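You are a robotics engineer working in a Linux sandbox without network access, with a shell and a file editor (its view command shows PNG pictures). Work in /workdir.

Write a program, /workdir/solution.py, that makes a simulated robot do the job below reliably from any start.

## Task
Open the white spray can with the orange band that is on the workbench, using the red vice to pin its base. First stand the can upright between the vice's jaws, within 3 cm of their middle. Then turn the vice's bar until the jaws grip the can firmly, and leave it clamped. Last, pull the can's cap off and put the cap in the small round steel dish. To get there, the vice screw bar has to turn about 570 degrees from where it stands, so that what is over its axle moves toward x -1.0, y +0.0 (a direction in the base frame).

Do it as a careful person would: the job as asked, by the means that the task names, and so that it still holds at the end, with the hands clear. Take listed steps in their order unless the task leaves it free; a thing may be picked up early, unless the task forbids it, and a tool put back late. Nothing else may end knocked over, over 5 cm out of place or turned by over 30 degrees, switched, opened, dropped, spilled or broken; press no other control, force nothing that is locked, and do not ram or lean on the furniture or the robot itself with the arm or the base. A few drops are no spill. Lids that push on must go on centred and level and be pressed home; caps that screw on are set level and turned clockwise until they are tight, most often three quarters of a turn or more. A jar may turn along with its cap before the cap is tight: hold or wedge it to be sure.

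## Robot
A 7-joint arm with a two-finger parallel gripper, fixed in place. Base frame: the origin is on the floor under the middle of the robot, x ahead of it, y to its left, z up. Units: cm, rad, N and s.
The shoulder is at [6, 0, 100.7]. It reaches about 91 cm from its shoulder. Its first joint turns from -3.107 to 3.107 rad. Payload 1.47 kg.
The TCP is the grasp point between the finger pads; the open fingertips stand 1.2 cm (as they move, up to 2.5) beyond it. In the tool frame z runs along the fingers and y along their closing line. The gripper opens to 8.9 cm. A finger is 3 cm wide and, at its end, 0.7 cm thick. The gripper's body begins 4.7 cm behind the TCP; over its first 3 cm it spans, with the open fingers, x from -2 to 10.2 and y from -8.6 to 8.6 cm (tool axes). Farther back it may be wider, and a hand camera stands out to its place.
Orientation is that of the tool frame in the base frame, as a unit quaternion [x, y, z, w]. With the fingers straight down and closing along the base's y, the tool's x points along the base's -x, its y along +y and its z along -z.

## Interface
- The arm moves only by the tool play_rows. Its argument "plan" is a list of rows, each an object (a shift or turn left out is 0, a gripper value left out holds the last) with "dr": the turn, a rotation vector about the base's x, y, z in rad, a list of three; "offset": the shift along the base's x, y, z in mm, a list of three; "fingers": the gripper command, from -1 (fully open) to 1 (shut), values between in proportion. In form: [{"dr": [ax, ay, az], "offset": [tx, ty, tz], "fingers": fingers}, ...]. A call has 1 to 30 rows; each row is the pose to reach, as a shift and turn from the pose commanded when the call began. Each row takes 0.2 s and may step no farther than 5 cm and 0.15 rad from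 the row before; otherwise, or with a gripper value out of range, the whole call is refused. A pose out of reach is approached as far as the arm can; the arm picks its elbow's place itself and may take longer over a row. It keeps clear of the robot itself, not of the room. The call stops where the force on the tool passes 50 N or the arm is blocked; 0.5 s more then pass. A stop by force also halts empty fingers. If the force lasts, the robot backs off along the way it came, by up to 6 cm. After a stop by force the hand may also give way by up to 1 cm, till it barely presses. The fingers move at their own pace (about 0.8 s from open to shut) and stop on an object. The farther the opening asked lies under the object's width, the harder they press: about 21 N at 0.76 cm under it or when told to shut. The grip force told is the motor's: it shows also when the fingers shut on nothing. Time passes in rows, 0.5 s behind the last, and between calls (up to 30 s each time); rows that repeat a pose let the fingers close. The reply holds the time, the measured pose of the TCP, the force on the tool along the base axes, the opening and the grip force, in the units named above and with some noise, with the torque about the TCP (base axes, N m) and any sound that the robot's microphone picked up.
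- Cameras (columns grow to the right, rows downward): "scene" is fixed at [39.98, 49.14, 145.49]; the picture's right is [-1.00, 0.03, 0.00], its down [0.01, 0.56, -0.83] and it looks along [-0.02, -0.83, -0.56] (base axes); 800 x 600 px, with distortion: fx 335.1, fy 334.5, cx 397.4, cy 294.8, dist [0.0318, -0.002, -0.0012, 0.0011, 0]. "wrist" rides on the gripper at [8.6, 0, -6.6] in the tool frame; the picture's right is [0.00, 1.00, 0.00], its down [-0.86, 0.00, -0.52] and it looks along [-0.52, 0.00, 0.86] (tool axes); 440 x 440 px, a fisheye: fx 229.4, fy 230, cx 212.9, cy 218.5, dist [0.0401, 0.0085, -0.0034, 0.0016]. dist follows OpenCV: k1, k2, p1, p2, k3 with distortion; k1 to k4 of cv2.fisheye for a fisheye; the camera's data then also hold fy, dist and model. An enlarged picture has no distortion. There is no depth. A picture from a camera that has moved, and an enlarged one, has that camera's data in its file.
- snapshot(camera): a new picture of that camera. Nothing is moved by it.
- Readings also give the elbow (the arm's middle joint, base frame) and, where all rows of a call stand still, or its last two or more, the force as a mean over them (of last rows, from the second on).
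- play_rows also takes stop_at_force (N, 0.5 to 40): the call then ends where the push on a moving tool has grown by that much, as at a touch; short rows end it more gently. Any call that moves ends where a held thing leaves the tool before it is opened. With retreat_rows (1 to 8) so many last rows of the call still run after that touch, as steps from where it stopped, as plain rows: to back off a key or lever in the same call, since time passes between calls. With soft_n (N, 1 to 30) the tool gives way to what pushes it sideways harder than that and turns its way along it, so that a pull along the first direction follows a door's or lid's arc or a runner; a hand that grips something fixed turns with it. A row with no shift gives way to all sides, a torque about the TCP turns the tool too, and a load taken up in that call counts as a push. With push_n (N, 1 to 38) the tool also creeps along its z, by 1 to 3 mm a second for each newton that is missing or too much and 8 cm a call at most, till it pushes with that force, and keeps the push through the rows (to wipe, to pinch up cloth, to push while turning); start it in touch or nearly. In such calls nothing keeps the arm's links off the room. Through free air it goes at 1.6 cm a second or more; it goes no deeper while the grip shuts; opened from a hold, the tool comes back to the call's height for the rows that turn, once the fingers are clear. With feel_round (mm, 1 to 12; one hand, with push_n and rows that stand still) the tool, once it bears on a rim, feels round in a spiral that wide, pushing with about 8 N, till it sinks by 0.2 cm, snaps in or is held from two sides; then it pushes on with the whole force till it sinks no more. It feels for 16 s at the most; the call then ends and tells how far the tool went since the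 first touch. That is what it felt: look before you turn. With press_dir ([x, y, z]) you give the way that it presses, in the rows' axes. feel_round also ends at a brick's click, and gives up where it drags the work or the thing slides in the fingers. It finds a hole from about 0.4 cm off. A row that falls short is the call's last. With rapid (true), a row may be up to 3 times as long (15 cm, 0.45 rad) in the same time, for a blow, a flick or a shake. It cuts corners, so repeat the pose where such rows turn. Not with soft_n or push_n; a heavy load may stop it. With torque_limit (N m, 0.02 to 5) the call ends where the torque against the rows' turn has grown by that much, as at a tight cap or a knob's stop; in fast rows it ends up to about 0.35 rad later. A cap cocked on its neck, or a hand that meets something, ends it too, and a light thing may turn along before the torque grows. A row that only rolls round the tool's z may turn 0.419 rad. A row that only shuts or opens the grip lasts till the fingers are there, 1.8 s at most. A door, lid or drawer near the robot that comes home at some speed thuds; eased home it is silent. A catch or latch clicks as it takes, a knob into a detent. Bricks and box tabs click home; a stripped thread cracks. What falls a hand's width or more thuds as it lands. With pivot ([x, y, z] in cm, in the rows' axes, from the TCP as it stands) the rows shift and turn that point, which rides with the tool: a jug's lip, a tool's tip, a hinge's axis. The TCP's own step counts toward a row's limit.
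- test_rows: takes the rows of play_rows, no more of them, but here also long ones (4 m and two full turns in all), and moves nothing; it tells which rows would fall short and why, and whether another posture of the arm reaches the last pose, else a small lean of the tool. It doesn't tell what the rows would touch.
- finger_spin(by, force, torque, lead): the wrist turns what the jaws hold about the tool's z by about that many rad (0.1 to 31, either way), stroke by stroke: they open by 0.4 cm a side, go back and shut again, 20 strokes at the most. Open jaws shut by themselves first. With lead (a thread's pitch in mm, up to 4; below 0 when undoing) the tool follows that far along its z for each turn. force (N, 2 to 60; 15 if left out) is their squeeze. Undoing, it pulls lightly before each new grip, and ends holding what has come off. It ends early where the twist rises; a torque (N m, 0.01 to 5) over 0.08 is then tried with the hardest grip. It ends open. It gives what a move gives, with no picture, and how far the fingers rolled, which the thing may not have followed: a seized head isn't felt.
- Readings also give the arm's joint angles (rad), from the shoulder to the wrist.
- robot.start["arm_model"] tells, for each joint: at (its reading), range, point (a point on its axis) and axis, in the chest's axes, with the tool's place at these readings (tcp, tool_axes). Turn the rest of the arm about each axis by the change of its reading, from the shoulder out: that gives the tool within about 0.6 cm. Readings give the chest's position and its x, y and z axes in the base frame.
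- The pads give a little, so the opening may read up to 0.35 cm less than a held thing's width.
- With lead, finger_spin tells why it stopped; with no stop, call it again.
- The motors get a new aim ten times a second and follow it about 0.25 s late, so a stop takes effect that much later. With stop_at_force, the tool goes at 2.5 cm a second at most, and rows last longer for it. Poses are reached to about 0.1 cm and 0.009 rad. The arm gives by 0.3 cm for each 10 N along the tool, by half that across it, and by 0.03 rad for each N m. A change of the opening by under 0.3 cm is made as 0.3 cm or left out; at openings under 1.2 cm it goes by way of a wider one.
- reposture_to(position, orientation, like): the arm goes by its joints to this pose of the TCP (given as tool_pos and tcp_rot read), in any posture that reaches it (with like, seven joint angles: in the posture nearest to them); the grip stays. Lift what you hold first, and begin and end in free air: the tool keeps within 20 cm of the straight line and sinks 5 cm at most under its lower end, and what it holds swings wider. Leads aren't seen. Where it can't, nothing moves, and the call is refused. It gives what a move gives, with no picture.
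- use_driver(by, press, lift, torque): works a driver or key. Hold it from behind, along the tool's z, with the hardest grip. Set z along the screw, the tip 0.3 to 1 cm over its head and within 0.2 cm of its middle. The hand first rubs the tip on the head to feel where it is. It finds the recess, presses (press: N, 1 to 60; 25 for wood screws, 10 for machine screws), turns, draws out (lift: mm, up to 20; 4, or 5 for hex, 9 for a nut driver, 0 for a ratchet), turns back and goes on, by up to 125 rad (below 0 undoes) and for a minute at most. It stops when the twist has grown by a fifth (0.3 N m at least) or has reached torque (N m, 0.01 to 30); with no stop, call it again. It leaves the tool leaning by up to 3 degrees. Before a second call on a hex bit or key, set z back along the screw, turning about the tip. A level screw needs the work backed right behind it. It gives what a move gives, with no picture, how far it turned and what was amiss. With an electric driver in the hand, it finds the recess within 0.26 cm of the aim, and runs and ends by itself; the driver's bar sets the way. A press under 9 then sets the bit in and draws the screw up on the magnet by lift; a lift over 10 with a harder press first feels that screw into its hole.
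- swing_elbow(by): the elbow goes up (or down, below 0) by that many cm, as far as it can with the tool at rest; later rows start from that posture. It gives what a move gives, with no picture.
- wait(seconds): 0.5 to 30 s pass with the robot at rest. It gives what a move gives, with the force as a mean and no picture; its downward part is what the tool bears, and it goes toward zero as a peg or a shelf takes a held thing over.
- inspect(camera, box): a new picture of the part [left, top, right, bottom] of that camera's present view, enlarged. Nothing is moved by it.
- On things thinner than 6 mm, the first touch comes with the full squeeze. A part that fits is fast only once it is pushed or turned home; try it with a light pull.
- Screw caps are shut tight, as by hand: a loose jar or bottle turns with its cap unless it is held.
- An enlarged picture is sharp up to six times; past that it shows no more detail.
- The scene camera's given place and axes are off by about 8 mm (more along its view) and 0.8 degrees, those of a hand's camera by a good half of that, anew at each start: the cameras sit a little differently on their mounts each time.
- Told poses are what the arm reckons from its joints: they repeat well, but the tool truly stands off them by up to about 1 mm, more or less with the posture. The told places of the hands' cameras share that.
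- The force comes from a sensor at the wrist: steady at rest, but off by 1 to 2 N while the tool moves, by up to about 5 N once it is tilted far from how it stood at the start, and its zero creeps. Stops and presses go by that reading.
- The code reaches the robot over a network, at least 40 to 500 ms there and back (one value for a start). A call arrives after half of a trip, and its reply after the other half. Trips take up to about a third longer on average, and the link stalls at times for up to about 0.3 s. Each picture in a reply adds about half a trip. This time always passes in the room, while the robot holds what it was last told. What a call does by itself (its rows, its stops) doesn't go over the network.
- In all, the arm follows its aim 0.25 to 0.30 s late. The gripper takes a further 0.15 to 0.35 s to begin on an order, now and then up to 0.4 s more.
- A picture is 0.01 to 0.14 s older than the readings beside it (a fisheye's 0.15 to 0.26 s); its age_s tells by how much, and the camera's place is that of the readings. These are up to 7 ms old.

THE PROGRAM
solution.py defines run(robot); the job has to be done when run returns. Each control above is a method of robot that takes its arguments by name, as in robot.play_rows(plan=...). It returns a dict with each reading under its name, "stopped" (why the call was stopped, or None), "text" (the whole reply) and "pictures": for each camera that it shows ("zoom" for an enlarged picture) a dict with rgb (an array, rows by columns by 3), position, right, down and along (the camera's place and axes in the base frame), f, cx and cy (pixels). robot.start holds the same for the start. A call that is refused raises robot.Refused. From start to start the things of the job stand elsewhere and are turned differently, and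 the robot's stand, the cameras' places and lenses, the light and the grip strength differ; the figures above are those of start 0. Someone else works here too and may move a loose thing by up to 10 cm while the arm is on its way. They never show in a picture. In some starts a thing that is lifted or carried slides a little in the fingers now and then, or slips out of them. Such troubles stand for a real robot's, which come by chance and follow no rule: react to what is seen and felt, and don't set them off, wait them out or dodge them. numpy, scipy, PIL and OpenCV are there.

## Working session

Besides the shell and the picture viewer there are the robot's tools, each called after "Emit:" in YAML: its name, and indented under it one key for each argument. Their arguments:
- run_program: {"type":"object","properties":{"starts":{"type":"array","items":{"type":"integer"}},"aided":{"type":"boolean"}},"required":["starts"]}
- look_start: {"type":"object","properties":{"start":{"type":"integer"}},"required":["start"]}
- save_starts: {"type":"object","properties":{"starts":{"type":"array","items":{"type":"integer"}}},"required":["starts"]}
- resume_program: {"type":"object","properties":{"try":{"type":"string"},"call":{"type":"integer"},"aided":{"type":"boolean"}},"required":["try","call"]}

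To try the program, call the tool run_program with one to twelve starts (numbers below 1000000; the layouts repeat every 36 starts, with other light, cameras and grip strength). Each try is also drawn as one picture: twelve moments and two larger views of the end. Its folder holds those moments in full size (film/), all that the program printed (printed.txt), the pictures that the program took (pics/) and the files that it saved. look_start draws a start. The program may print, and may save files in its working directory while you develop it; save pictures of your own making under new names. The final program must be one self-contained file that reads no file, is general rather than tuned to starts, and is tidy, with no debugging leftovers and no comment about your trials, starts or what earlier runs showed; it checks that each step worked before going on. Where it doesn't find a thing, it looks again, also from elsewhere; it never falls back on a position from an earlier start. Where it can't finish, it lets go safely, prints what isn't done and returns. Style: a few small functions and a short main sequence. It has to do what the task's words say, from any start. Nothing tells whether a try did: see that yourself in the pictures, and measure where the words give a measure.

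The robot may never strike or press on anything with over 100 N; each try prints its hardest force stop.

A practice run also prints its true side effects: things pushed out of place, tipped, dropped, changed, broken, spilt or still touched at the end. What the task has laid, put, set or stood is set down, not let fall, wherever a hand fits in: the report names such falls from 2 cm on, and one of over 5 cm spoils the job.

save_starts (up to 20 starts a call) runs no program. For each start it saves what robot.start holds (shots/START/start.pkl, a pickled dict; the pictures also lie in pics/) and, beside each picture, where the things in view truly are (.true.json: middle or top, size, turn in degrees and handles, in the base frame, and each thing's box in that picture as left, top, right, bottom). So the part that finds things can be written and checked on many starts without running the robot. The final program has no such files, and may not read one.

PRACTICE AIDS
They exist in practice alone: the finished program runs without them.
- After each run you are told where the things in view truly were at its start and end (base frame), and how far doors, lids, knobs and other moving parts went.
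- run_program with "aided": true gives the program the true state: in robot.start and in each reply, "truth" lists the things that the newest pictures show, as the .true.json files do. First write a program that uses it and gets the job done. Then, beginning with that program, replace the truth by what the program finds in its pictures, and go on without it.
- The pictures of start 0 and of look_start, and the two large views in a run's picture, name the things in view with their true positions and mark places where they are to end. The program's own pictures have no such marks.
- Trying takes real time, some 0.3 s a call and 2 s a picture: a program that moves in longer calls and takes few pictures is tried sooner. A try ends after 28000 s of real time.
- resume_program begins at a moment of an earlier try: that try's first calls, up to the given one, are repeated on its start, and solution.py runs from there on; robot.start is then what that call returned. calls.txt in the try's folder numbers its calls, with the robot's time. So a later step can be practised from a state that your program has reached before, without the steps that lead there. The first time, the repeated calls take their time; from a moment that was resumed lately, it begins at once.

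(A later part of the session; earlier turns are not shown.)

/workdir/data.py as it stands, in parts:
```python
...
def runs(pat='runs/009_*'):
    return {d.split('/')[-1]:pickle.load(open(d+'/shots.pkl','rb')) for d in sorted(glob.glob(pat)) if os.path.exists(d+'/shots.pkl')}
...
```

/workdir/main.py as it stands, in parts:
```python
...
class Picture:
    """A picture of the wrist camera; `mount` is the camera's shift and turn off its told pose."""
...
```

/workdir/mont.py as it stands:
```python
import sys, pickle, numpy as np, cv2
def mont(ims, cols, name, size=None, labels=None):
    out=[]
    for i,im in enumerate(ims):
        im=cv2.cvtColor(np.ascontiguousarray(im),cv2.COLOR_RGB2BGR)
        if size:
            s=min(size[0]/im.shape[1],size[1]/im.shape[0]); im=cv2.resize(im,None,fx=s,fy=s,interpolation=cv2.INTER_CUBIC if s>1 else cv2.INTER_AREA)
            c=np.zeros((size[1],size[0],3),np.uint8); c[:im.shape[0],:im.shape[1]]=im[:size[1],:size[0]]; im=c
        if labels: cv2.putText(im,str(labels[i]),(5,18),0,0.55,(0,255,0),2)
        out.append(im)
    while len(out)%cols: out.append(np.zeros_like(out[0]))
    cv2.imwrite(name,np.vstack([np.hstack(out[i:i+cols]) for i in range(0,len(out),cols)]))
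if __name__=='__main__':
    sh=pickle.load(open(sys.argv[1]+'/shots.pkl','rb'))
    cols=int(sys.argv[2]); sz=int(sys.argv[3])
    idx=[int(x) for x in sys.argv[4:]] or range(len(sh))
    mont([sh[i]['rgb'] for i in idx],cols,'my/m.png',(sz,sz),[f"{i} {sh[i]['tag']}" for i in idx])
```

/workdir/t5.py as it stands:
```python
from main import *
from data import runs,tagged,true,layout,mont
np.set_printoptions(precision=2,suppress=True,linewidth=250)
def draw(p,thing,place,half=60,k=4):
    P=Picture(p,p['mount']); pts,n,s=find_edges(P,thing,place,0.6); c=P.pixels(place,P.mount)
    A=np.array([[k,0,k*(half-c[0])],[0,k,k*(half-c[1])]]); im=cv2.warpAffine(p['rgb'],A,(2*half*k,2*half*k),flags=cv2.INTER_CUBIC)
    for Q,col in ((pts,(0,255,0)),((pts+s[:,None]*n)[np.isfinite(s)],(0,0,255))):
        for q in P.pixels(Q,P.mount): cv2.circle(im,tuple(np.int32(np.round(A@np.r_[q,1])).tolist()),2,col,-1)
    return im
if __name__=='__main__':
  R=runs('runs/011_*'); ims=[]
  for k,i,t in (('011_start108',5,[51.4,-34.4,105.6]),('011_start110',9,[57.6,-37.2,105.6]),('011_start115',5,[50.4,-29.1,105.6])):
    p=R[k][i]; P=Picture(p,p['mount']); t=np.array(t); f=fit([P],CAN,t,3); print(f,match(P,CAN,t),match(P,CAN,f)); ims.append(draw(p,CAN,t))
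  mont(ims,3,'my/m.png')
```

View /workdir/my/m.png

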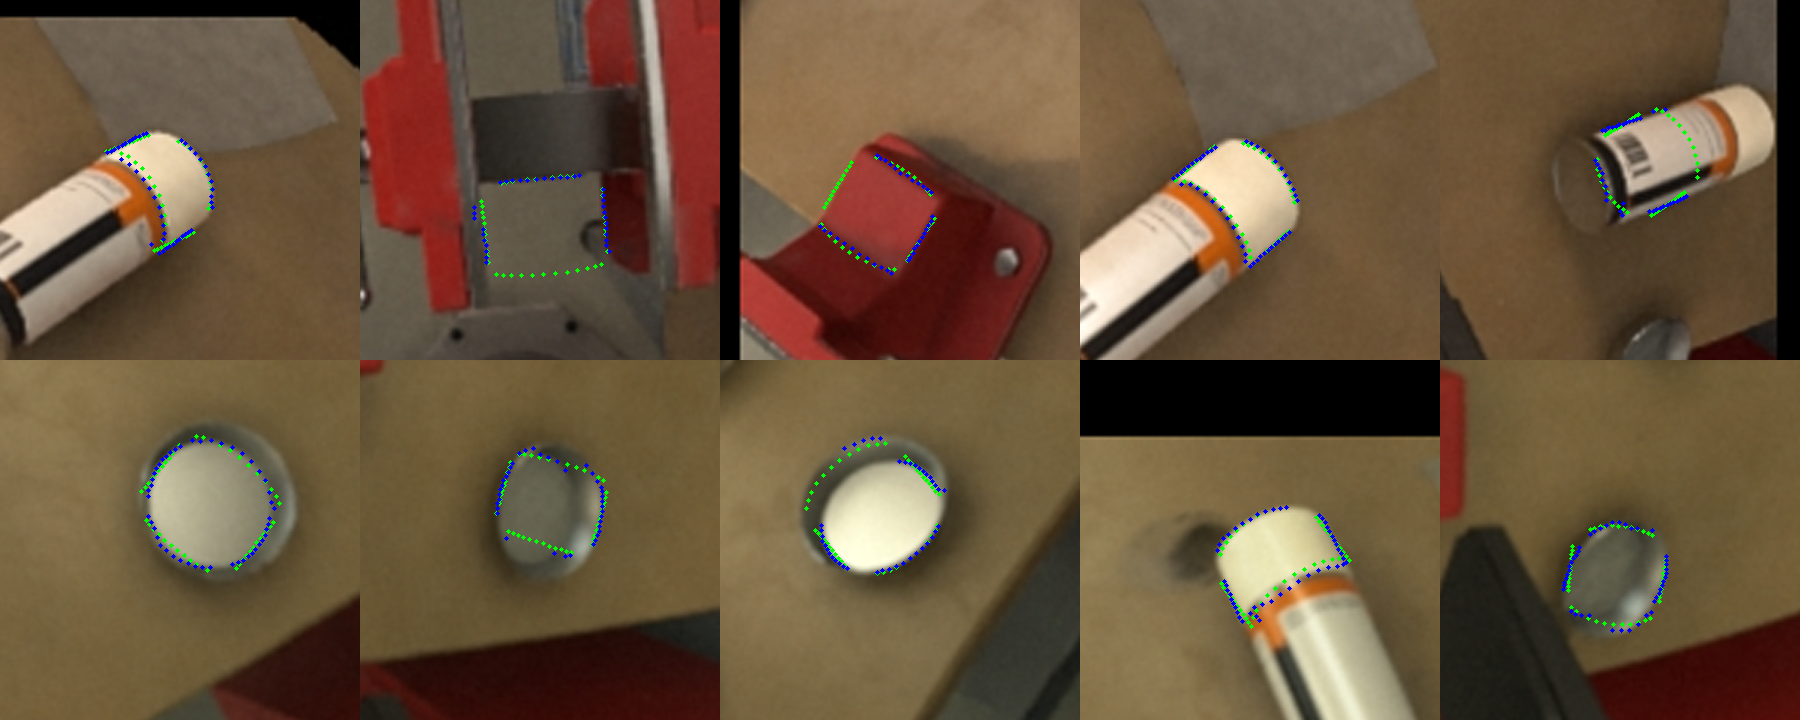

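```bash
cd /workdir && wc -l main.py devwrap.py t6.py t5.py data.py && cat main.py
```

```text
  643 main.py
   30 devwrap.py
   25 t6.py
   14 t5.py
   33 data.py
  745 total
"""Stand the spray can in the vice, clamp it, pull its cap off and put the cap in the steel dish.

Lengths are in cm and angles in rad, in the base frame. Things are found by fitting their outlines to
pictures of the wrist camera. The place of a round thing is the middle of its top. The place of the vice
is the middle of its open gap, on the slide on which the can is to stand; its screw runs along y.
"""
from collections import namedtuple
from contextlib import suppress
from dataclasses import dataclass

import cv2
import numpy as np
from scipy.ndimage import distance_transform_edt, gaussian_filter1d, map_coordinates
from scipy.optimize import least_squares
from scipy.spatial.transform import Rotation

X, Y, Z = np.eye(3)

# The robot
SHOULDER = np.array([6, 0, 100.7])
CAMERA, CAMERA_VIEW = np.array([8.6, 0, -6.6]), np.array([-0.52, 0, 0.86])  # in the tool frame
MOUNT_SPREAD = np.array([0.5] * 3 + [0.008] * 3)  # how far the camera is apt to sit off its told pose
GRIPPER_CORNERS = [(x, side * y, z) for side in (-1, 0, 1) for x, y, z in (
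    (-1.5, 5.2, 2), (1.5, 5.2, 2), (0, 8, -2), (-2, 8.6, -4.7), (10.2, 3, -4.7), (-5, 5, -12), (-5, 5, -18))]
WRIST_END = 2.85

# The things
CAN_RADIUS, CAN_HEIGHT, CAP_HEIGHT = 3.3, 17.6, 4.6
BAND_DEPTH = 5.4  # of the orange band, under the top of the cap
DISH_RADIUS, DISH_HEIGHT, DISH_FLOOR = 4.5, 2.3, 0.4
CAP_IN_DISH = (DISH_FLOOR + CAP_HEIGHT - DISH_HEIGHT) * Z  # the cap's place, from that of the dish
SLIDE_HEIGHT = 6.2  # over the bench
HUB = np.array([0, 11.1, -1.6])  # the middle of the bar, from the place of the vice
SCREW_LEAD = 0.6 / (2 * np.pi)
VICE_BOXES = np.array([[(-8.5, -15.8, -7), (8.5, 0, -4.5)], [(-4, -15.2, -7), (4, 0, 0.5)],
                       [(-7.1, -9, -7), (7.1, 9, 6.3)], [(-3.3, -3.6, 0), (3.3, 3.6, 13)]])
DISH_BOX = np.array([(-4, -4, -3), (4, 4, 0)])

# The way of working
CAN_TILT, CAN_GRIP = 0.61, 3.0  # the hand's lean, and how far under the top the fingers take hold
CAP_TILT, CAP_GRIP = 0.35, 0.4
LYING_TILT, LYING_GRIP = 0.3, 5.5
HEAVY = 1.6  # N: more than the cap weighs, less than the can
TIGHT = 2.5  # N m on the bar
TRIES = 8


class Setback(Exception):
    """A step did not work out."""


def require(condition, trouble):
    if not condition:
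        raise Setback(trouble)


def unit(vectors):
    return vectors / (np.linalg.norm(vectors, axis=-1, keepdims=True) + 1e-9)


def level(angle):
    return np.stack([np.cos(angle), np.sin(angle), np.zeros_like(angle)], -1)


def bearing(place):
    return np.arctan2(place[1] - SHOULDER[1], place[0] - SHOULDER[0])


def distance(places):
    return np.linalg.norm((places - SHOULDER)[..., :2], axis=-1)


def hand(heading, tilt):
    """The tool's orientation with the camera toward `heading` and the fingers leaning that way from straight down."""
    return Rotation.from_euler('ZYX', [heading, -tilt, np.pi])


# ------------------------------------------------------------------------------------------------ seeing

class Picture:
    """A picture of the wrist camera; `mount` is the camera's shift and turn off its told pose."""

    def __init__(self, data, mount):
        self.data, self.mount, self.eye = data, mount, np.array(data['position'])
        r, g, b = cv2.split(cv2.GaussianBlur(np.float32(data['rgb']), (0, 0), 0.7) + 8)
        self.layers = {'red': (r - g) / 50, 'white': np.log(b) / 0.3, 'grey': np.log(b / r) / 0.2}

    def pixels(self, points, mount):
        data = self.data
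        seen = (points - self.eye) @ np.transpose([data['right'], data['down'], data['along']]) - mount[:3]
        seen -= np.cross(mount[3:], seen)
        angle = np.arctan2(np.hypot(seen[..., :1], seen[..., 1:2]), seen[..., 2:])
        angle *= np.polyval([*data['dist'][::-1], 1], angle ** 2)
        return unit(seen[..., :2]) * angle * [data['f'], data['fy']] + [data['cx'], data['cy']]

    def sample(self, colour, points):
        """How much of a colour shows at these points, on a scale on which a clear edge is a step of 1."""
        pixels = self.pixels(points, self.mount)
        return map_coordinates(self.layers[colour], [pixels[..., 1], pixels[..., 0]], order=1, cval=np.nan)

    def contrast(self, colour, points, outward):
        step = self.sample(colour, points - outward) - self.sample(colour, points + outward)
        return np.clip(np.nan_to_num(step), 0, 1)


@dataclass
class Casting:
    """A red, mirror-symmetric part. Each edge of one half is: start, end, way out of the red, number of points."""
    edges: list
    colour = 'red'

    def outline(self, places, eye):
        points = np.vstack([np.linspace(start, end, count) for start, end, _, count in self.edges])
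        normals = np.vstack([[outward] * count for _, _, outward, count in self.edges])
        points, normals = (np.vstack([half, half * [-1, 1, 1]]) for half in (points, normals))
        return places[..., None, :] + points, normals


@dataclass
class Upright:
    """A standing cylinder whose outline runs along two rims, which lie so far under its top."""
    colour: str
    radius: float
    rims: tuple
    axis = Z

    def outline(self, places, eye):
        normals = level(np.linspace(0, 2 * np.pi, 48, endpoint=False))
        depth = np.where((eye - places) @ normals.T < self.radius, *self.rims)
        return places[..., None, :] + self.radius * normals - depth[..., None] * Z, normals


@dataclass
class Lying:
    """The cap on its side, with its top toward `axis`."""
    axis: np.ndarray
    colour = 'white'

    def outline(self, places, eye):
        arc = round_axis(self.axis, eye - places, np.linspace(-1, 1, 12))
        sides = round_axis(self.axis, eye - places, np.repeat([-np.pi / 2, np.pi / 2], 12))
        top = -np.sign((eye - places) @ self.axis)[..., None, None] * 0.8 * CAN_RADIUS * arc
        points = [top, CAN_RADIUS * arc - CAP_HEIGHT * self.axis,
                  CAN_RADIUS * sides - np.outer(np.tile(np.linspace(0.8, 4.2, 12), 2), self.axis)]
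        normals = np.broadcast_arrays(self.axis, -self.axis, arc)[:2]
        return places[..., None, :] + np.concatenate(points, -2), np.concatenate([*normals, sides], -2)


MOVING_JAW = Casting([
    ((0.5, 4.46, 6.22), (6.4, 4.46, 6.22), -Y, 7), ((7.06, 4.9, 6.22), (7.06, 5.5, 6.22), X, 3),
    ((4.8, 6.18, 6.22), (6.4, 6.18, 6.22), Y, 3), ((2.0, 9.12, 1.0), (2.8, 9.12, 1.0), Y, 2)])
VICE = Casting(MOVING_JAW.edges + [
    ((0.5, -4.46, 6.22), (6.4, -4.46, 6.22), Y, 7), ((7.06, -5.5, 6.22), (7.06, -4.9, 6.22), X, 3),
    ((6.0, -6.18, 6.22), (6.4, -6.18, 6.22), -Y, 2), ((0.5, -15.15, 0.3), (3.0, -15.15, 0.3), -Y, 3),
    ((8.47, -13.3, -5.0), (8.47, -10.5, -5.0), X, 4), ((5.0, -15.73, -5.0), (6.0, -15.73, -5.0), -Y, 2)])
CAP = Upright('white', CAN_RADIUS, (0.7, 4.7))
CAP_FACE = Upright('white', 3.2, (0.4, 0.4))
LYING_CAPS = [Lying(axis) for axis in level(np.linspace(0, 2 * np.pi, 36, endpoint=False))]
DISH = Upright('grey', DISH_RADIUS, (0, 0))

Sighting = namedtuple('Sighting', 'share place shape')


def round_axis(axis, views, angles):
    """Directions square to an axis, at these angles round it from the side that is in view."""
    side = unit(np.cross(axis, views))[..., None, :]
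    return np.sin(angles)[:, None] * side + np.cos(angles)[:, None] * np.cross(side, axis)


def shows_band(picture, cap):
    """Whether the picture shows the can's orange band right under this cap."""
    near_side = cap.place + CAN_RADIUS * round_axis(cap.shape.axis, picture.eye - cap.place, np.linspace(-0.6, 0.6, 9))
    depths = [CAP_HEIGHT / 2, BAND_DEPTH - 0.5, BAND_DEPTH, BAND_DEPTH + 0.5]
    red = picture.sample('red', near_side[:, None] - np.outer(depths, cap.shape.axis))
    return np.median(red[:, 1:].max(1) - red[:, 0]) > 0.4


def find_edges(picture, shape, place, reach):
    """The outline's points and normals, and how far along each normal the picture shows an edge (nan for none)."""
    points, normals = shape.outline(place, picture.eye)
    shifts = np.arange(-reach, reach, 0.02)
    profiles = picture.sample(shape.colour, points[:, None] + shifts[:, None] * normals[:, None])
    shift = shifts[np.nan_to_num(gaussian_filter1d(profiles, 3, order=1, mode='nearest')).argmin(1)]
    clear = picture.contrast(shape.colour, points + shift[:, None] * normals, 0.35 * normals) > 0.5
    return points, normals, np.where(clear, shift, np.nan)


def match(picture, shape, place):
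    """The share of the outline that the picture shows at this place."""
    tolerance = 0.1 + 0.005 * np.linalg.norm(place - picture.eye)
    return np.mean(abs(find_edges(picture, shape, place, 2 * tolerance)[2]) < tolerance)


def edge_misses(picture, shape, place, reach):
    """A function of place and mount: by how many pixels the outline misses the edges seen near this place."""
    points, normals, shifts = find_edges(picture, shape, place, reach)
    points, normals, shifts = (part[np.isfinite(shifts)] for part in (points, normals, shifts))
    edge = points + shifts[:, None] * normals
    pixels = picture.pixels(edge, picture.mount)
    across = unit(picture.pixels(edge + 0.1 * np.cross(normals, Z), picture.mount) - pixels)[:, ::-1] * [1, -1]
    return lambda trial, mount: np.sum((picture.pixels(points - place + trial, mount) - pixels) * across, 1)


def fit(pictures, shape, place, unknowns, reaches=(0.8, 0.5, 0.4)):
    """Lay the outline on the edges by varying the first `unknowns` of x, y, z and the six numbers of the mount."""
    for reach in reaches:
        values = np.r_[place, pictures[0].mount]
        views = [edge_misses(picture, shape, place, reach) for picture in pictures]

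        def residuals(free):
            trial, mount = np.split(np.r_[free, values[unknowns:]], [3])
            return np.concatenate([misses(trial, mount) for misses in views] + [0.5 * mount / MOUNT_SPREAD])

        values[:unknowns] = least_squares(residuals, values[:unknowns], loss='cauchy', f_scale=2 * reach,
                                          x_scale=np.r_[1, 1, 1, MOUNT_SPREAD][:unknowns]).x
        place = values[:3]
        for picture in pictures:
            picture.mount = values[3:]
    return place


def likely_places(pictures, shape, grid, least):
    """Up to six places of the grid, well apart, at which the outline has most contrast."""
    scores = np.zeros(len(grid))
    for picture in pictures:
        for first in range(0, len(grid), 1000):
            points, normals = (part[..., ::2, :] for part in shape.outline(grid[first:first + 1000], picture.eye))
            scores[first:first + 1000] += picture.contrast(shape.colour, points, 0.6 * normals).mean(1) / len(pictures)
    places = []
    while scores.max() > least and len(places) < 6:
        places.append(grid[scores.argmax()])
        scores[np.linalg.norm(grid - places[-1], axis=1) < 2.5] = 0
    return places


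def spot(pictures, shapes, around, reach, rise=0, least=0.6):
    """Sightings of any of the shapes, best first, up to `reach` beside a place and `rise` over or under it."""
    span = np.arange(-reach, reach + 0.1, 0.5)
    heights = np.linspace(-rise, rise, 2 * int(np.ceil(rise / 2)) + 1)
    grid = around + np.stack(np.meshgrid(span, span, heights), -1).reshape(-1, 3)
    found = []
    for shape in shapes:
        for guess in likely_places(pictures, shape, grid, 0.7 * least):
            place = fit(pictures, shape, guess, 3 if rise else 2)
            share = min(match(picture, shape, place) for picture in pictures)
            if share >= least and np.all(abs(place - around) < np.add([reach, reach, rise], 1)):
                found.append(Sighting(share, place, shape))
    distinct = []
    for seen in sorted(found, key=lambda seen: -seen.share):
        if all(np.linalg.norm(seen.place - better.place) > 2 for better in distinct):
            distinct.append(seen)
    return distinct


# ------------------------------------------------------------------------------------------------ moving

class Arm:
    """The robot, its latest readings, and what the program has learnt about it."""

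    def __init__(self, robot):
        self.robot, self.state = robot, robot.start
        self.mount = np.zeros(6)
        self.clear_height = SHOULDER[2] + 25
        self.taken_at = None

    @property
    def position(self):
        return np.array(self.state['tool_pos'], float)

    @property
    def rotation(self):
        return Rotation.from_quat(self.state['tcp_rot'])

    @property
    def wrist(self):
        return self.state['joint angles'][6]

    @property
    def holding(self):
        return self.state['grip_width'] > 4 and self.state['grip_force'] > 8

    def glide(self, shift, turn, count, **stops):
        """Shift and turn the tool in `count` even rows. Return whether one of the given stops ended that."""
        count = max(1, int(np.ceil(count)))
        for done in range(0, count, 30):
            plan = [{'offset': (10 * shift * row / count).tolist(), 'dr': (turn * row / count).tolist()}
                    for row in range(1, min(30, count - done) + 1)]
            self.state = self.robot.play_rows(plan=plan, **stops)
            if self.state['stopped']:
                require(stops and 'left the tool' not in self.state['stopped'], self.state['stopped'])
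                return True
        return False

    def move(self, position, rotation=None, step=3.0, **stops):
        """Go straight to a pose, gently with a load. Return whether one of the given stops ended that."""
        held, shift = self.holding, position - self.position
        turn = np.zeros(3) if rotation is None else (rotation * self.rotation.inv()).as_rotvec()
        step = min(step, 1.5) if held else step
        stopped = self.glide(shift, turn, max(np.linalg.norm(shift) / step, np.linalg.norm(turn) / 0.12), **stops)
        require(self.holding or not held, 'the held thing left the tool')
        require(stopped or np.linalg.norm(position - self.position) < 1, 'a pose is out of reach')
        return stopped

    def roll(self, angle, step, lead=0.0, **stops):
        """Turn about the tool's z, advancing by `lead` for each radian."""
        turn = self.rotation.apply(Z) * angle
        return self.glide(lead * turn, turn, abs(angle) / step, **stops)

    def fingers(self, command):
        self.state = self.robot.play_rows(plan=[{'fingers': command}])

    def rest(self, seconds):
        self.state = self.robot.wait(seconds=seconds)
        return self.state

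    def unfold(self):
        """Take an easy posture over the bench, with the elbow up and the wrist in the middle of its range."""
        self.state = self.robot.reposture_to(
            position=(SHOULDER + 39 * level(-0.55) + 25 * Z).tolist(),
            orientation=hand(-0.55, CAP_TILT).as_quat().tolist(), like=[-0.55, -0.5, 0, 1.85, 0, 1.5, 0])

    def above(self, place):
        """The reachable point nearest to a place at the height at which the hand and its load pass over everything."""
        return np.r_[SHOULDER[:2], self.clear_height] + np.clip(distance(place), 24, 62) * level(bearing(place))

    def look(self):
        self.rest(0.5)  # a picture is older than its readings, so the arm has to have settled
        return Picture(self.robot.snapshot(camera='wrist')['pictures']['wrist'], self.mount)

    def look_down(self, place, aside=0):
        rotation = hand(bearing(place), CAP_TILT)
        self.move(self.above(place + rotation.apply(aside * Y - CAMERA)), rotation)
        return self.look()

    def look_from_both_sides(self, place):
        return [self.look_down(place, aside) for aside in (-12, 12)]

    def look_at(self, place, away, rotation):
        self.move(place - rotation.apply(CAMERA + away * CAMERA_VIEW), rotation)
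        return self.look()


def stance(place, tilt, boxes):
    """An orientation for the hand at a place: pointing away from the robot, as far as the boxes leave room for it."""
    def cost(swing):
        corners = place + hand(bearing(place) + swing, tilt).apply(GRIPPER_CORNERS)
        rooms = [np.maximum(low - corners, corners - high).max(1).min() for low, high in boxes]
        return abs(swing) - 2 * np.minimum(rooms, 1.5).sum()

    return hand(bearing(place) + min(np.linspace(-1.4, 1.4, 15), key=cost), tilt)


def grasp(arm, position):
    """Feel the way down to a position, take hold of the can or cap there and pull it straight up."""
    require(not arm.move(position, stop_at_force=5), 'the fingers met something on the way down')
    arm.taken_at = position, arm.rotation
    arm.fingers(1)
    require(arm.holding and abs(arm.state['grip_width'] - 2 * CAN_RADIUS) < 0.45, 'the fingers missed their hold')
    width = arm.state['grip_width']
    require(not arm.move(position + 6 * Z, step=0.4, stop_at_force=40), 'what is held does not come free')
    require(arm.state['grip_width'] > width - 0.25, 'the load hangs by its edge')


def sag(arm, depth):
    """How far a cap that was taken `depth` under its top is seen to have slid down in the fingers."""
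    seen = spot([arm.look()], [CAP], arm.position + (depth - 3) * Z, 0.5, rise=3, least=0.7)
    return arm.position[2] + depth - seen[0].place[2] if seen else 0


def pick(arm, top, rotation, depth):
    """Take the cap `depth` under its top and lift it clear, with whatever it sits on. Return the weight."""
    arm.move(arm.above(top), rotation)
    arm.move(top + 4 * Z)
    seen = spot([arm.look()], [CAP], top, 1, rise=0.5)
    require(seen, 'what was to be picked up is no longer there')
    arm.move(seen[0].place + 3 * Z)
    unloaded = arm.rest(1)['wrist_force'][2]
    grasp(arm, seen[0].place - depth * Z)
    arm.move(arm.above(top))
    require(sag(arm, depth) < 1 + depth / 3, 'the load has slid down in the fingers')
    return unloaded - arm.state['wrist_force'][2]


def touch_down(arm, position):
    """Lower the load until it bears on something. Return how far over the given position the tool is then."""
    require(arm.move(position - 1.2 * Z, step=0.3, stop_at_force=3.5), 'the load finds nothing to stand on')
    return arm.position[2] - position[2]


def release(arm):
    """Open the fingers a little, draw them off upward, and open them fully."""
    arm.fingers(-0.75 if arm.holding else -1)
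    arm.glide(8 * Z, np.zeros(3), 8)
    arm.fingers(-1)
    arm.move(arm.above(arm.position), hand(arm.rotation.as_euler('ZYX')[0], CAP_TILT))


def let_go(arm):
    """Put what is held back where it was taken, and get the open hand clear."""
    arm.rest(1)
    if arm.holding:
        position, rotation = arm.taken_at
        with suppress(Setback):
            if np.linalg.norm((position - arm.position)[:2]) > 1:
                arm.move(arm.above(arm.position) + 2 * Z)
                arm.move(arm.above(position) + 2 * Z, rotation)
        with suppress(Setback):
            arm.move(position + 6 * Z, rotation, stop_at_force=5)
            touch_down(arm, position)
    release(arm)


# ----------------------------------------------------------------------------------------------- finding

def survey(arm, shapes, height, rise):
    """Look down from one spot after another, and yield the places at which one of the shapes seems to be."""
    for angle in (-0.6, -1.0, -0.15):
        for radius in (50, 68, 34):
            picture = arm.look_down(SHOULDER + radius * level(angle))
            sightings = spot([picture], shapes, np.r_[picture.eye[:2], height], 35, rise, least=0.55)
            yield from [seen.place for seen in sightings if distance(seen.place) > 26][:2]


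def find(arm, shapes, height, rise=0, banded=False):
    """Search for a thing whose top is at this height, and make sure of it from close by. None if it is not seen."""
    for guess in survey(arm, shapes, height, rise):
        pictures = arm.look_from_both_sides(guess)
        for seen in spot(pictures, shapes, guess, 6, rise):
            if not banded or any(shows_band(picture, seen) for picture in pictures):
                return seen
    return None


def find_vice(arm):
    """Search for the vice. Views of it from all round give its place and how the camera sits on its mount."""
    arm.unfold()
    for guess in survey(arm, [VICE], SHOULDER[2] - 8, 8):
        pictures = [arm.look_at(guess + 5 * Z, 24, hand(heading, tilt))
                    for heading, tilt in ((-1.4, 0.54), (0, -0.05), (1.4, 0.54), (0, 0.54))]
        vice = fit(pictures, VICE, guess, 9, reaches=(2, 1, 0.5, 0.4))
        if np.mean([match(picture, VICE, vice) for picture in pictures]) > 0.75:
            arm.mount, arm.clear_height = pictures[0].mount, vice[2] + CAN_HEIGHT + 7.5
            arm.move(arm.above(arm.position))
            return vice
    raise Setback('the vice is not to be seen')


def find_dish(arm, vice):
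    dish = find(arm, [DISH], vice[2] - SLIDE_HEIGHT + DISH_HEIGHT)
    require(dish, 'the dish is not to be seen')
    return dish.place


def bare_spot(arm, bench):
    """The middle of the largest bare patch of the bench at an easy distance from the robot."""
    picture = arm.look_down(SHOULDER + 53 * level(-0.7))
    grid = np.r_[picture.eye[:2], bench] + np.stack(np.mgrid[-30:31, -30:31, :1], -1)[:, :, 0]
    tint = picture.sample('grey', grid)
    room = distance_transform_edt(abs(tint - np.median(tint[15:-15, 15:-15])) < 0.8)
    return grid.reshape(-1, 3)[np.argmax(room * (abs(distance(grid) - 53) < 3))]


def check_vice(arm, vice):
    """Make sure that the can stands upright in the middle of the jaws. Return how far these have closed."""
    pictures = [arm.look_down(vice)]
    require(spot(pictures, [CAP], vice + CAN_HEIGHT * Z, 1, rise=0.5), 'the can does not stand in the vice')
    jaw = spot(pictures, [MOVING_JAW], vice, 2, least=0.4)
    require(jaw, 'the moving jaw is not to be seen')
    return vice[1] - jaw[0].place[1]


def holds_cap(arm, dish):
    """Whether the dish is still at its place, with the cap in it."""
    pictures = arm.look_from_both_sides(dish)
    return (spot(pictures, [CAP_FACE, CAP], dish + CAP_IN_DISH, 0.5, least=0.55)
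            and spot(pictures, [DISH], dish, 0.5, least=0.3))


# ----------------------------------------------------------------------------------------------- the job

def fetch_can(arm, can, place):
    """Lay a lying can down at a nearer place, with the hand leaning outward so as to reach far."""
    middle = can.place - CAN_HEIGHT / 2 * can.shape.axis
    hold = min((middle + along * can.shape.axis for along in (-4, 0, 4)), key=distance)
    outward = can.shape.axis * np.copysign(1, can.shape.axis @ level(bearing(hold)))
    lean = Rotation.from_rotvec(LYING_TILT * level(bearing(hold) - np.pi / 2))
    rotation = lean * hand(np.arctan2(outward[1], outward[0]), 0)
    hold = hold - rotation.apply(0.7 * Z)
    arm.move(arm.above(hold), rotation)
    arm.move(hold + 8 * Z)
    grasp(arm, hold)
    laid = hold - middle + place + CAN_RADIUS * Z
    arm.move(laid + 9 * Z)
    touch_down(arm, laid)
    release(arm)


def right_can(arm, vice):
    """Stand a can that has fallen over back on the bench."""
    bench = vice[2] - SLIDE_HEIGHT
    for _ in range(3):
        can = find(arm, LYING_CAPS, bench + CAN_RADIUS, banded=True)
        require(can, 'the can is not to be seen')
        place = bare_spot(arm, bench)
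        rotation = hand(np.arctan2(can.shape.axis[1], can.shape.axis[0]), -LYING_TILT)
        hold = can.place - LYING_GRIP * can.shape.axis - rotation.apply(0.7 * Z)
        if distance(hold) < 60:
            break
        fetch_can(arm, can, place)
    arm.move(hold + 9 * Z, rotation)
    grasp(arm, hold)
    arm.move(place + 19 * Z)
    arm.roll(-arm.wrist, 0.12)
    arm.move(place + 19 * Z, hand(bearing(place), np.pi / 2 - LYING_TILT))
    touch_down(arm, place + (CAN_HEIGHT - LYING_GRIP) * Z)
    release(arm)


def stand_can(arm, vice):
    """Stand the can between the jaws."""
    can = find(arm, [CAP], vice[2] + CAN_HEIGHT - SLIDE_HEIGHT / 2, rise=SLIDE_HEIGHT / 2, banded=True)
    if not can:
        right_can(arm, vice)
        raise Setback('the can had fallen over')
    pick(arm, can.place, stance(can.place, CAN_TILT, vice + VICE_BOXES), CAN_GRIP)
    for aside in (0, 0.35, -0.35):
        seated = vice + aside * Y + (CAN_HEIGHT - CAN_GRIP) * Z
        arm.move(arm.above(seated), hand(0, CAN_TILT))
        early = touch_down(arm, seated)
        if early < 1.5 or early - sag(arm, CAN_GRIP) < 1.5:
            break
    else:
        raise Setback('the can does not go between the jaws')
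    release(arm)
    check_vice(arm, vice)


def fork_bar(arm, hub):
    """Wind the wrist back by half a turn and slide the open fingers over the bar, one on each side of the hub."""
    for angle in (-np.pi, np.pi / 2):
        arm.move(hub + 4.5 * Y)
        arm.roll(angle, 0.4)
        if not arm.move(hub + 0.3 * Y, stop_at_force=5):
            return
    raise Setback('the fingers do not get round the bar')


def drive_bar(arm):
    """Turn the bar as far as the wrist goes, in small steps once it resists. Return whether it is tight."""
    idle, resists = arm.state['ft_torque'][1], False
    while arm.wrist < WRIST_END - 0.05:
        if not resists:
            resists = arm.roll(WRIST_END - arm.wrist, 0.08, SCREW_LEAD, torque_limit=0.6)
        elif arm.state['ft_torque'][1] - idle > TIGHT and arm.rest(3)['ft_torque'][1] - idle > 0.9 * TIGHT:
            return True
        else:
            arm.roll(0.035, 0.02)
    return False


def tighten(arm, hub):
    for stroke in range(5):
        fork_bar(arm, hub - stroke * np.pi * SCREW_LEAD * Y)
        tight = drive_bar(arm)
        arm.roll(-1.1, 0.2)  # off the bar, into the middle of the fork's free play
        if tight:
            return
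    raise Setback('the bar does not get tight')


def clamp_can(arm, vice):
    """Turn the bar until the jaws grip the can."""
    hub = vice + HUB - check_vice(arm, vice) * Y
    before_hub, facing = hub + 14 * Y, hand(-np.pi / 2, np.pi / 2)
    overhead = arm.above(before_hub), hand(-1.0, 0.6)
    arm.move(*overhead)
    arm.move(before_hub, facing)
    wrist = arm.wrist
    try:
        arm.roll(-np.pi / 2, 0.4)
        tighten(arm, hub)
    finally:
        arm.move(before_hub)
        arm.roll(wrist - arm.wrist, 0.4)
        arm.move(*overhead)
        arm.unfold()
    require(check_vice(arm, vice) > 0.5, 'the jaws have not closed on the can')


def carry_to_dish(arm, vice, dish):
    """Hold the cap just over the dish, going after the dish if it has been moved. Return the dish's place."""
    for _ in range(3):
        arm.move(arm.above(dish), stance(dish + CAP_IN_DISH, CAP_TILT, vice + VICE_BOXES))
        arm.move(dish + (CAP_HEIGHT + 2.5) * Z)
        seen = spot([arm.look()], [DISH], dish, 0.5, least=0.3)
        if seen and np.linalg.norm(seen[0].place - dish) < 0.7:
            arm.move(seen[0].place + (CAP_HEIGHT + 2) * Z)
            return seen[0].place
        arm.move(arm.above(dish))
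        dish = find_dish(arm, vice)
    raise Setback('the dish is not under the cap')


def move_cap(arm, vice):
    """Pull the cap off and put it in the dish."""
    dish = find_dish(arm, vice)
    on_can = spot([arm.look_down(vice)], [CAP], vice + (CAN_HEIGHT + 0.5) * Z, 2, rise=1)
    if not on_can and holds_cap(arm, dish):
        return
    cap = on_can[0] if on_can else find(arm, [CAP], vice[2] + CAP_HEIGHT - SLIDE_HEIGHT / 2, rise=SLIDE_HEIGHT / 2)
    require(cap, 'the cap is not to be seen')
    rotation = stance(cap.place, CAP_TILT, [*(vice + VICE_BOXES), dish + DISH_BOX])
    require(pick(arm, cap.place, rotation, CAP_GRIP) < HEAVY, 'the can came along with the cap')
    dish = carry_to_dish(arm, vice, dish)
    require(touch_down(arm, dish + CAP_IN_DISH - CAP_GRIP * Z) < 2.2, 'the cap does not come to rest in the dish')
    release(arm)
    require(holds_cap(arm, dish), 'the cap is not in the dish')


def persist(step, arm, *known):
    """Do a step, beginning it afresh after each setback."""
    for attempt in range(TRIES):
        try:
            if attempt:
                let_go(arm)
            return step(arm, *known)
        except (Setback, arm.robot.Refused) as trouble:
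            print(f'{step.__name__}: {trouble}')
    raise Setback(f'gave up after {TRIES} attempts')


def run(robot):
    arm, steps = Arm(robot), [stand_can, clamp_can, move_cap]
    try:
        vice = persist(find_vice, arm)
        while steps:
            persist(steps[0], arm, vice)
            steps.pop(0)
        print('Done: the can is clamped in the vice and its cap is in the dish.')
    except Setback:
        with suppress(Setback, robot.Refused):
            let_go(arm)
        print('Not done:', *(step.__doc__ for step in steps))
```

```bash
cd /workdir && cat devwrap.py t6.py t5.py data.py mont.py; ls runs | tail -40
```

```text
# ---- development logging (not part of the final program)
import pickle, sys, time
np.set_printoptions(precision=2, suppress=True, linewidth=200)
_run, _spot, _pick, _look, _glide = run, spot, pick, Arm.look, Arm.glide
LOG, SHOTS = [], []
def _who(): 
    f = sys._getframe(2); n = []
    while f and len(n) < 4:
        if f.f_code.co_name[0] != '<' and f.f_code.co_name not in ('persist', 'run') and f.f_globals is globals(): n.append(f.f_code.co_name)
        f = f.f_back
    return '<'.join(n)
def spot(pictures, shapes, around, reach, rise=0, least=0.6):
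    t = time.process_time(); r = _spot(pictures, shapes, around, reach, rise, least)
    LOG.append(f'SPOT {_who()} {type(shapes[0]).__name__}-{shapes[0].colour} pics {[p.n for p in pictures]} around {around} {reach} {rise} -> ' + '; '.join(f'{x.place} {x.share:.2f}' + (f' {x.shape.axis}' if len(shapes) > 2 else '') for x in r[:4]) + f' cpu {time.process_time() - t:.1f}')
    return r
def pick(*a, **k):
    w = _pick(*a, **k); LOG.append(f'WEIGHT {w:.2f}'); return w
def _l(self):
    p = _look(self); p.n = len(SHOTS); SHOTS.append(dict(p.data, tag=_who().replace('look_down<', '').replace('look_from_both_sides', 'both').replace('look_at<', ''), mount=self.mount, tool_pos=self.position)); return p
def _g(self, *a, **k):
    try: return _glide(self, *a, **k)
    finally:
        l = self.state; LOG.append(f"MOVE {_who()} t {l['t']} p {l['tool_pos']} F {l['wrist_force']} T {l['ft_torque']} w {l['grip_width']} {l['grip_force']} J {l['joint angles']} {l['stopped']}" + ''.join(' ##' + x for x in l['text'].split('\n') if 'sound' in x or 'heard' in x))
Arm.look, Arm.glide = _l, _g
def run(robot):
    try: _run(robot)
    finally:
        open('log.txt', 'w').write('\n'.join(LOG)); pickle.dump(SHOTS, open('shots.pkl', 'wb'))
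from main import *
from data import runs,tagged,true,layout,mont
from t5 import draw
import time
R=runs('runs/011_*')
def band(picture,cap):
    near_side = cap.place + CAN_RADIUS * round_axis(cap.shape.axis, picture.eye - cap.place, np.linspace(-0.6, 0.6, 9))
    o=[]
    for c in ('red','grey'):
        red = picture.sample(c, near_side[:, None] - np.outer([2.3,4.9,5.4,5.9], cap.shape.axis))*(1 if c=='red' else -1)
        o.append(np.median(red[:, 1:].max(1) - red[:, 0]))
    return np.array(o)
B=[]
for k,sh in R.items():
    ps=[p for p in sh if p['tag']=='both<find<stand_can'][:2]; P=[Picture(p,p['mount']) for p in ps]
    f=spot(P,[CAP],np.r_[layout(k)['brake cleaner can'][:2],108.7],6,3.1)
    if f: B.append([band(p,f[0]) for p in P])
print(np.array(B).transpose(2,1,0))
ims=[]
for k in ('011_start116','011_start120'):
    for p in tagged(R[k],'sightings<find<stand_can')[1:10:2]:
        P=Picture(p,p['mount']); t=time.time(); f=spot([P],LYING_CAPS,np.r_[P.eye[:2],91.3],35,0,0.55)
        print(k,P.eye,round(time.time()-t),*[f'| {x.place[:2]} {x.share:.2f} {np.degrees(np.arctan2(*x.shape.axis[1::-1])):.0f} {band(P,x)}' for x in f[:3]])
        if f: ims.append(draw(p,f[0].shape,f[0].place,60,3))
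mont(ims,5,'my/m.png')
from main import *
from data import runs,tagged,true,layout,mont
np.set_printoptions(precision=2,suppress=True,linewidth=250)
def draw(p,thing,place,half=60,k=4):
    P=Picture(p,p['mount']); pts,n,s=find_edges(P,thing,place,0.6); c=P.pixels(place,P.mount)
    A=np.array([[k,0,k*(half-c[0])],[0,k,k*(half-c[1])]]); im=cv2.warpAffine(p['rgb'],A,(2*half*k,2*half*k),flags=cv2.INTER_CUBIC)
    for Q,col in ((pts,(0,255,0)),((pts+s[:,None]*n)[np.isfinite(s)],(0,0,255))):
        for q in P.pixels(Q,P.mount): cv2.circle(im,tuple(np.int32(np.round(A@np.r_[q,1])).tolist()),2,col,-1)
    return im
if __name__=='__main__':
  R=runs('runs/011_*'); ims=[]
  for k,i,t in (('011_start108',5,[51.4,-34.4,105.6]),('011_start110',9,[57.6,-37.2,105.6]),('011_start115',5,[50.4,-29.1,105.6])):
    p=R[k][i]; P=Picture(p,p['mount']); t=np.array(t); f=fit([P],CAN,t,3); print(f,match(P,CAN,t),match(P,CAN,f)); ims.append(draw(p,CAN,t))
  mont(ims,3,'my/m.png')
import pickle, glob, numpy as np, json, os
from mont import mont
def runs(pat='runs/009_*'):
    return {d.split('/')[-1]:pickle.load(open(d+'/shots.pkl','rb')) for d in sorted(glob.glob(pat)) if os.path.exists(d+'/shots.pkl')}
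def tagged(sh,tag): return [p for p in sh if p['tag']==tag]
def true(p,name):
    for t in p['truth'] or []:
        if t['name']==name: return np.array(t['centre'])
def layout(name):
    s=int(name.split('start')[-1])%36; th={}
    for c in ['wrist','scene']:
        for t in json.load(open(f'/workdir/shots/{s}/pics/000_{c}.true.json'))['things']: th[t['name']]=np.array(t['centre'])
    return th
import cv2
from scipy.spatial.transform import Rotation as Rot
def project(p, X):
    A=np.array([p['right'],p['down'],p['along']]); c=(np.asarray(X,float)-p['position'])@A.T
    if p.get('model')=='fisheye':
        r=np.hypot(c[...,0],c[...,1])+1e-9; th=np.arctan2(r,c[...,2]); k=p['dist']; t2=th*th
        s=th*(1+t2*(k[0]+t2*(k[1]+t2*(k[2]+t2*k[3]))))/r
    else: s=1/c[...,2]
    return np.stack([p['cx']+p['f']*s*c[...,0],p['cy']+p.get('fy',p['f'])*s*c[...,1]],-1)
def rect(p,o,ex,ey,w,h,res=0.05,grid=True):
    u,v=np.meshgrid(np.arange(w[0],w[1],res),np.arange(h[0],h[1],res))
    X=np.array(o)+u[...,None]*np.array(ex)+v[...,None]*np.array(ey)
    q=project(p,X).astype(np.float32); im=cv2.remap(p['rgb'],q[...,0],q[...,1],cv2.INTER_CUBIC)
    if grid:
        for a in range(int(np.ceil(w[0])),int(w[1])):
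            for b in range(int(np.ceil(h[0])),int(h[1])):
                c=(int(round((a-w[0])/res)),int(round((b-h[0])/res)))
                cv2.circle(im,c,2 if a%5==0 and b%5==0 else 1,(0,255,255) if a%5==0 or b%5==0 else (0,160,0),-1)
                if a%5==0 and b%5==0: cv2.putText(im,f'{a},{b}',(c[0]+3,c[1]-3),0,0.4,(255,255,0),1)
    return im
import sys, pickle, numpy as np, cv2
def mont(ims, cols, name, size=None, labels=None):
    out=[]
    for i,im in enumerate(ims):
        im=cv2.cvtColor(np.ascontiguousarray(im),cv2.COLOR_RGB2BGR)
        if size:
            s=min(size[0]/im.shape[1],size[1]/im.shape[0]); im=cv2.resize(im,None,fx=s,fy=s,interpolation=cv2.INTER_CUBIC if s>1 else cv2.INTER_AREA)
            c=np.zeros((size[1],size[0],3),np.uint8); c[:im.shape[0],:im.shape[1]]=im[:size[1],:size[0]]; im=c
        if labels: cv2.putText(im,str(labels[i]),(5,18),0,0.55,(0,255,0),2)
        out.append(im)
    while len(out)%cols: out.append(np.zeros_like(out[0]))
    cv2.imwrite(name,np.vstack([np.hstack(out[i:i+cols]) for i in range(0,len(out),cols)]))
if __name__=='__main__':
    sh=pickle.load(open(sys.argv[1]+'/shots.pkl','rb'))
    cols=int(sys.argv[2]); sz=int(sys.argv[3])
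    idx=[int(x) for x in sys.argv[4:]] or range(len(sh))
    mont([sh[i]['rgb'] for i in idx],cols,'my/m.png',(sz,sz),[f"{i} {sh[i]['tag']}" for i in idx])
003_start0
004_start0
005_start0
006_start0
006_start19
006_start3
006_start30
007_start19
008_start19
009_start37
009_start38
009_start40
009_start41
009_start43
009_start44
009_start46
009_start47
009_start48
009_start53
010_start73
010_start84
011_start108
011_start109
011_start110
011_start111
011_start112
011_start113
011_start114
011_start115
011_start116
011_start117
011_start118
011_start120
012_start116
```

```bash
cd /workdir && cp main_v1.py solution.py && cat > t7.py <<'E'
from main import *
from data import runs,tagged,true,layout,mont
R=runs('runs/01[12]_start1[12][06]')
for k in R: print(k,[(i,p['tag']) for i,p in enumerate(R[k])][:40])
E
python3 t7.py | cut -c1-1500
```

```text
011_start110 [(0, 'sightings<find_vice'), (1, 'find_vice'), (2, 'find_vice'), (3, 'find_vice'), (4, 'find_vice'), (5, 'sightings<find<stand_can'), (6, 'both<find<stand_can'), (7, 'both<find<stand_can'), (8, 'pick<pick<stand_can'), (9, 'sightings<find<stand_can'), (10, 'both<find<stand_can'), (11, 'both<find<stand_can'), (12, 'pick<pick<stand_can'), (13, 'check_vice<stand_can'), (14, 'check_vice<clamp_can'), (15, 'check_vice<clamp_can'), (16, 'sightings<find<move_cap'), (17, 'both<find<move_cap'), (18, 'both<find<move_cap'), (19, 'move_cap'), (20, 'pick<pick<move_cap'), (21, 'carry_to_dish<move_cap'), (22, 'both<move_cap'), (23, 'both<move_cap')]
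011_start116 [(0, 'sightings<find_vice'), (1, 'find_vice'), (2, 'find_vice'), (3, 'find_vice'), (4, 'find_vice'), (5, 'sightings<find<stand_can'), (6, 'both<find<stand_can'), (7, 'both<find<stand_can'), (8, 'pick<pick<stand_can'), (9, 'sightings<find<stand_can'), (10, 'both<find<stand_can'), (11, 'both<find<stand_can'), (12, 'both<find<stand_can'), (13, 'both<find<stand_can'), (14, 'sightings<find<stand_can'), (15, 'both<find<stand_can'), (16, 'both<find<stand_can'), (17, 'both<find<stand_can'), (18, 'both<find<stand_can'), (19, 'sightings<find<stand_can'), (20, 'both<find<stand_can'), (21, 'both<find<stand_can'), (22, 'sightings<find<stand_can'), (23, 'sightings<find<stand_can'), (24, 'sightings<find<stand_can'), (25, 'sightings<find<stand_can'), (26, 'sightings<find<stand_can'), (27, 'sightings<find<stand_can'), (28, 'sightings<find<stand_can'), (29, 'both<find<stand_can'), (30, 'both<find<stand_can'), (31, 'both<find<stand_can'), (32, 'both<find<stand_can'), (33, 'sightings<find<stand_can'), (34, 'both<find<stand_can'), (35, 'both<find<stand_can'), (36, 'sightings<find<stand_can'), (37, 'both<find<stand_can'), (38, 'both<find<stand_can'), (39, 'sightings<find<stand_can')]
011_start120 [(0, 'sightings<find_vice'), (1, 'find_vice'), (2, 'find_vice'), (3, 'find_vice'), (4, 'find_vice'), (5, 'sightings<find<stand_can'), (6, 'both<find<stand_can'), (7, 'both<find<stand_can'), (8, 'pick<pick<stand_can'), (9, 'sightings<find<stand_can'), (10, 'both<find<stand_can'), (11, 'both<find<stand_can'), (12, 'sightings<find<stand_can'), (13, 'both<find<stand_can'), (14, 'both<find<stand_can'), (15, 'sightings<find<stand_can'), (16, 'both<find<stand_can'), (17, 'both<find<stand_can'), (18, 'sightings<find<stand_can'), (19, 'sightings<find<stand_can'), (20, 'both<find<stand_can'), (21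, 'both<find<stand_can'), (22, 'sightings<find<stand_can'), (23, 'both<find<stand_can'), (24, 'both<find<stand_can'), (25, 'sightings<find<stand_can'), (26, 'sightings<find<stand_can'), (27, 'sightings<find<stand_can'), (28, 'both<find<stand_can'), (29, 'both<find<stand_can'), (30, 'sightings<find<stand_can'), (31, 'both<find<stand_can'), (32, 'both<find<stand_can'), (33, 'both<find<stand_can'), (34, 'both<find<stand_can'), (35, 'sightings<find<stand_can'), (36, 'both<find<stand_can'), (37, 'both<find<stand_can'), (38, 'both<find<stand_can'), (39, 'both<find<stand_can')]
012_start116 [(0, 'w'), (1, 'z')]
```

```bash
cd /workdir && cat > t7.py <<'E'
from main import *
from data import runs,tagged,true,layout,mont
R=runs('runs/011_start1[12][06]')
ims=[]
for k,idx in (('011_start116',(9,22)),('011_start120',(9,12))):
    for i in idx:
        p=R[k][i]; P=Picture(p,p['mount'])
        ims.append(p['rgb'])
        g=P.layers['grey']; ims.append(np.uint8(np.clip(128+g*20,0,255))[...,None].repeat(3,-1))
        g=P.layers['white']; ims.append(np.uint8(np.clip((g-9)*25,0,255))[...,None].repeat(3,-1))
mont(ims,3,'my/m.png')
E
python3 t7.py
```

```text
(no output)
```

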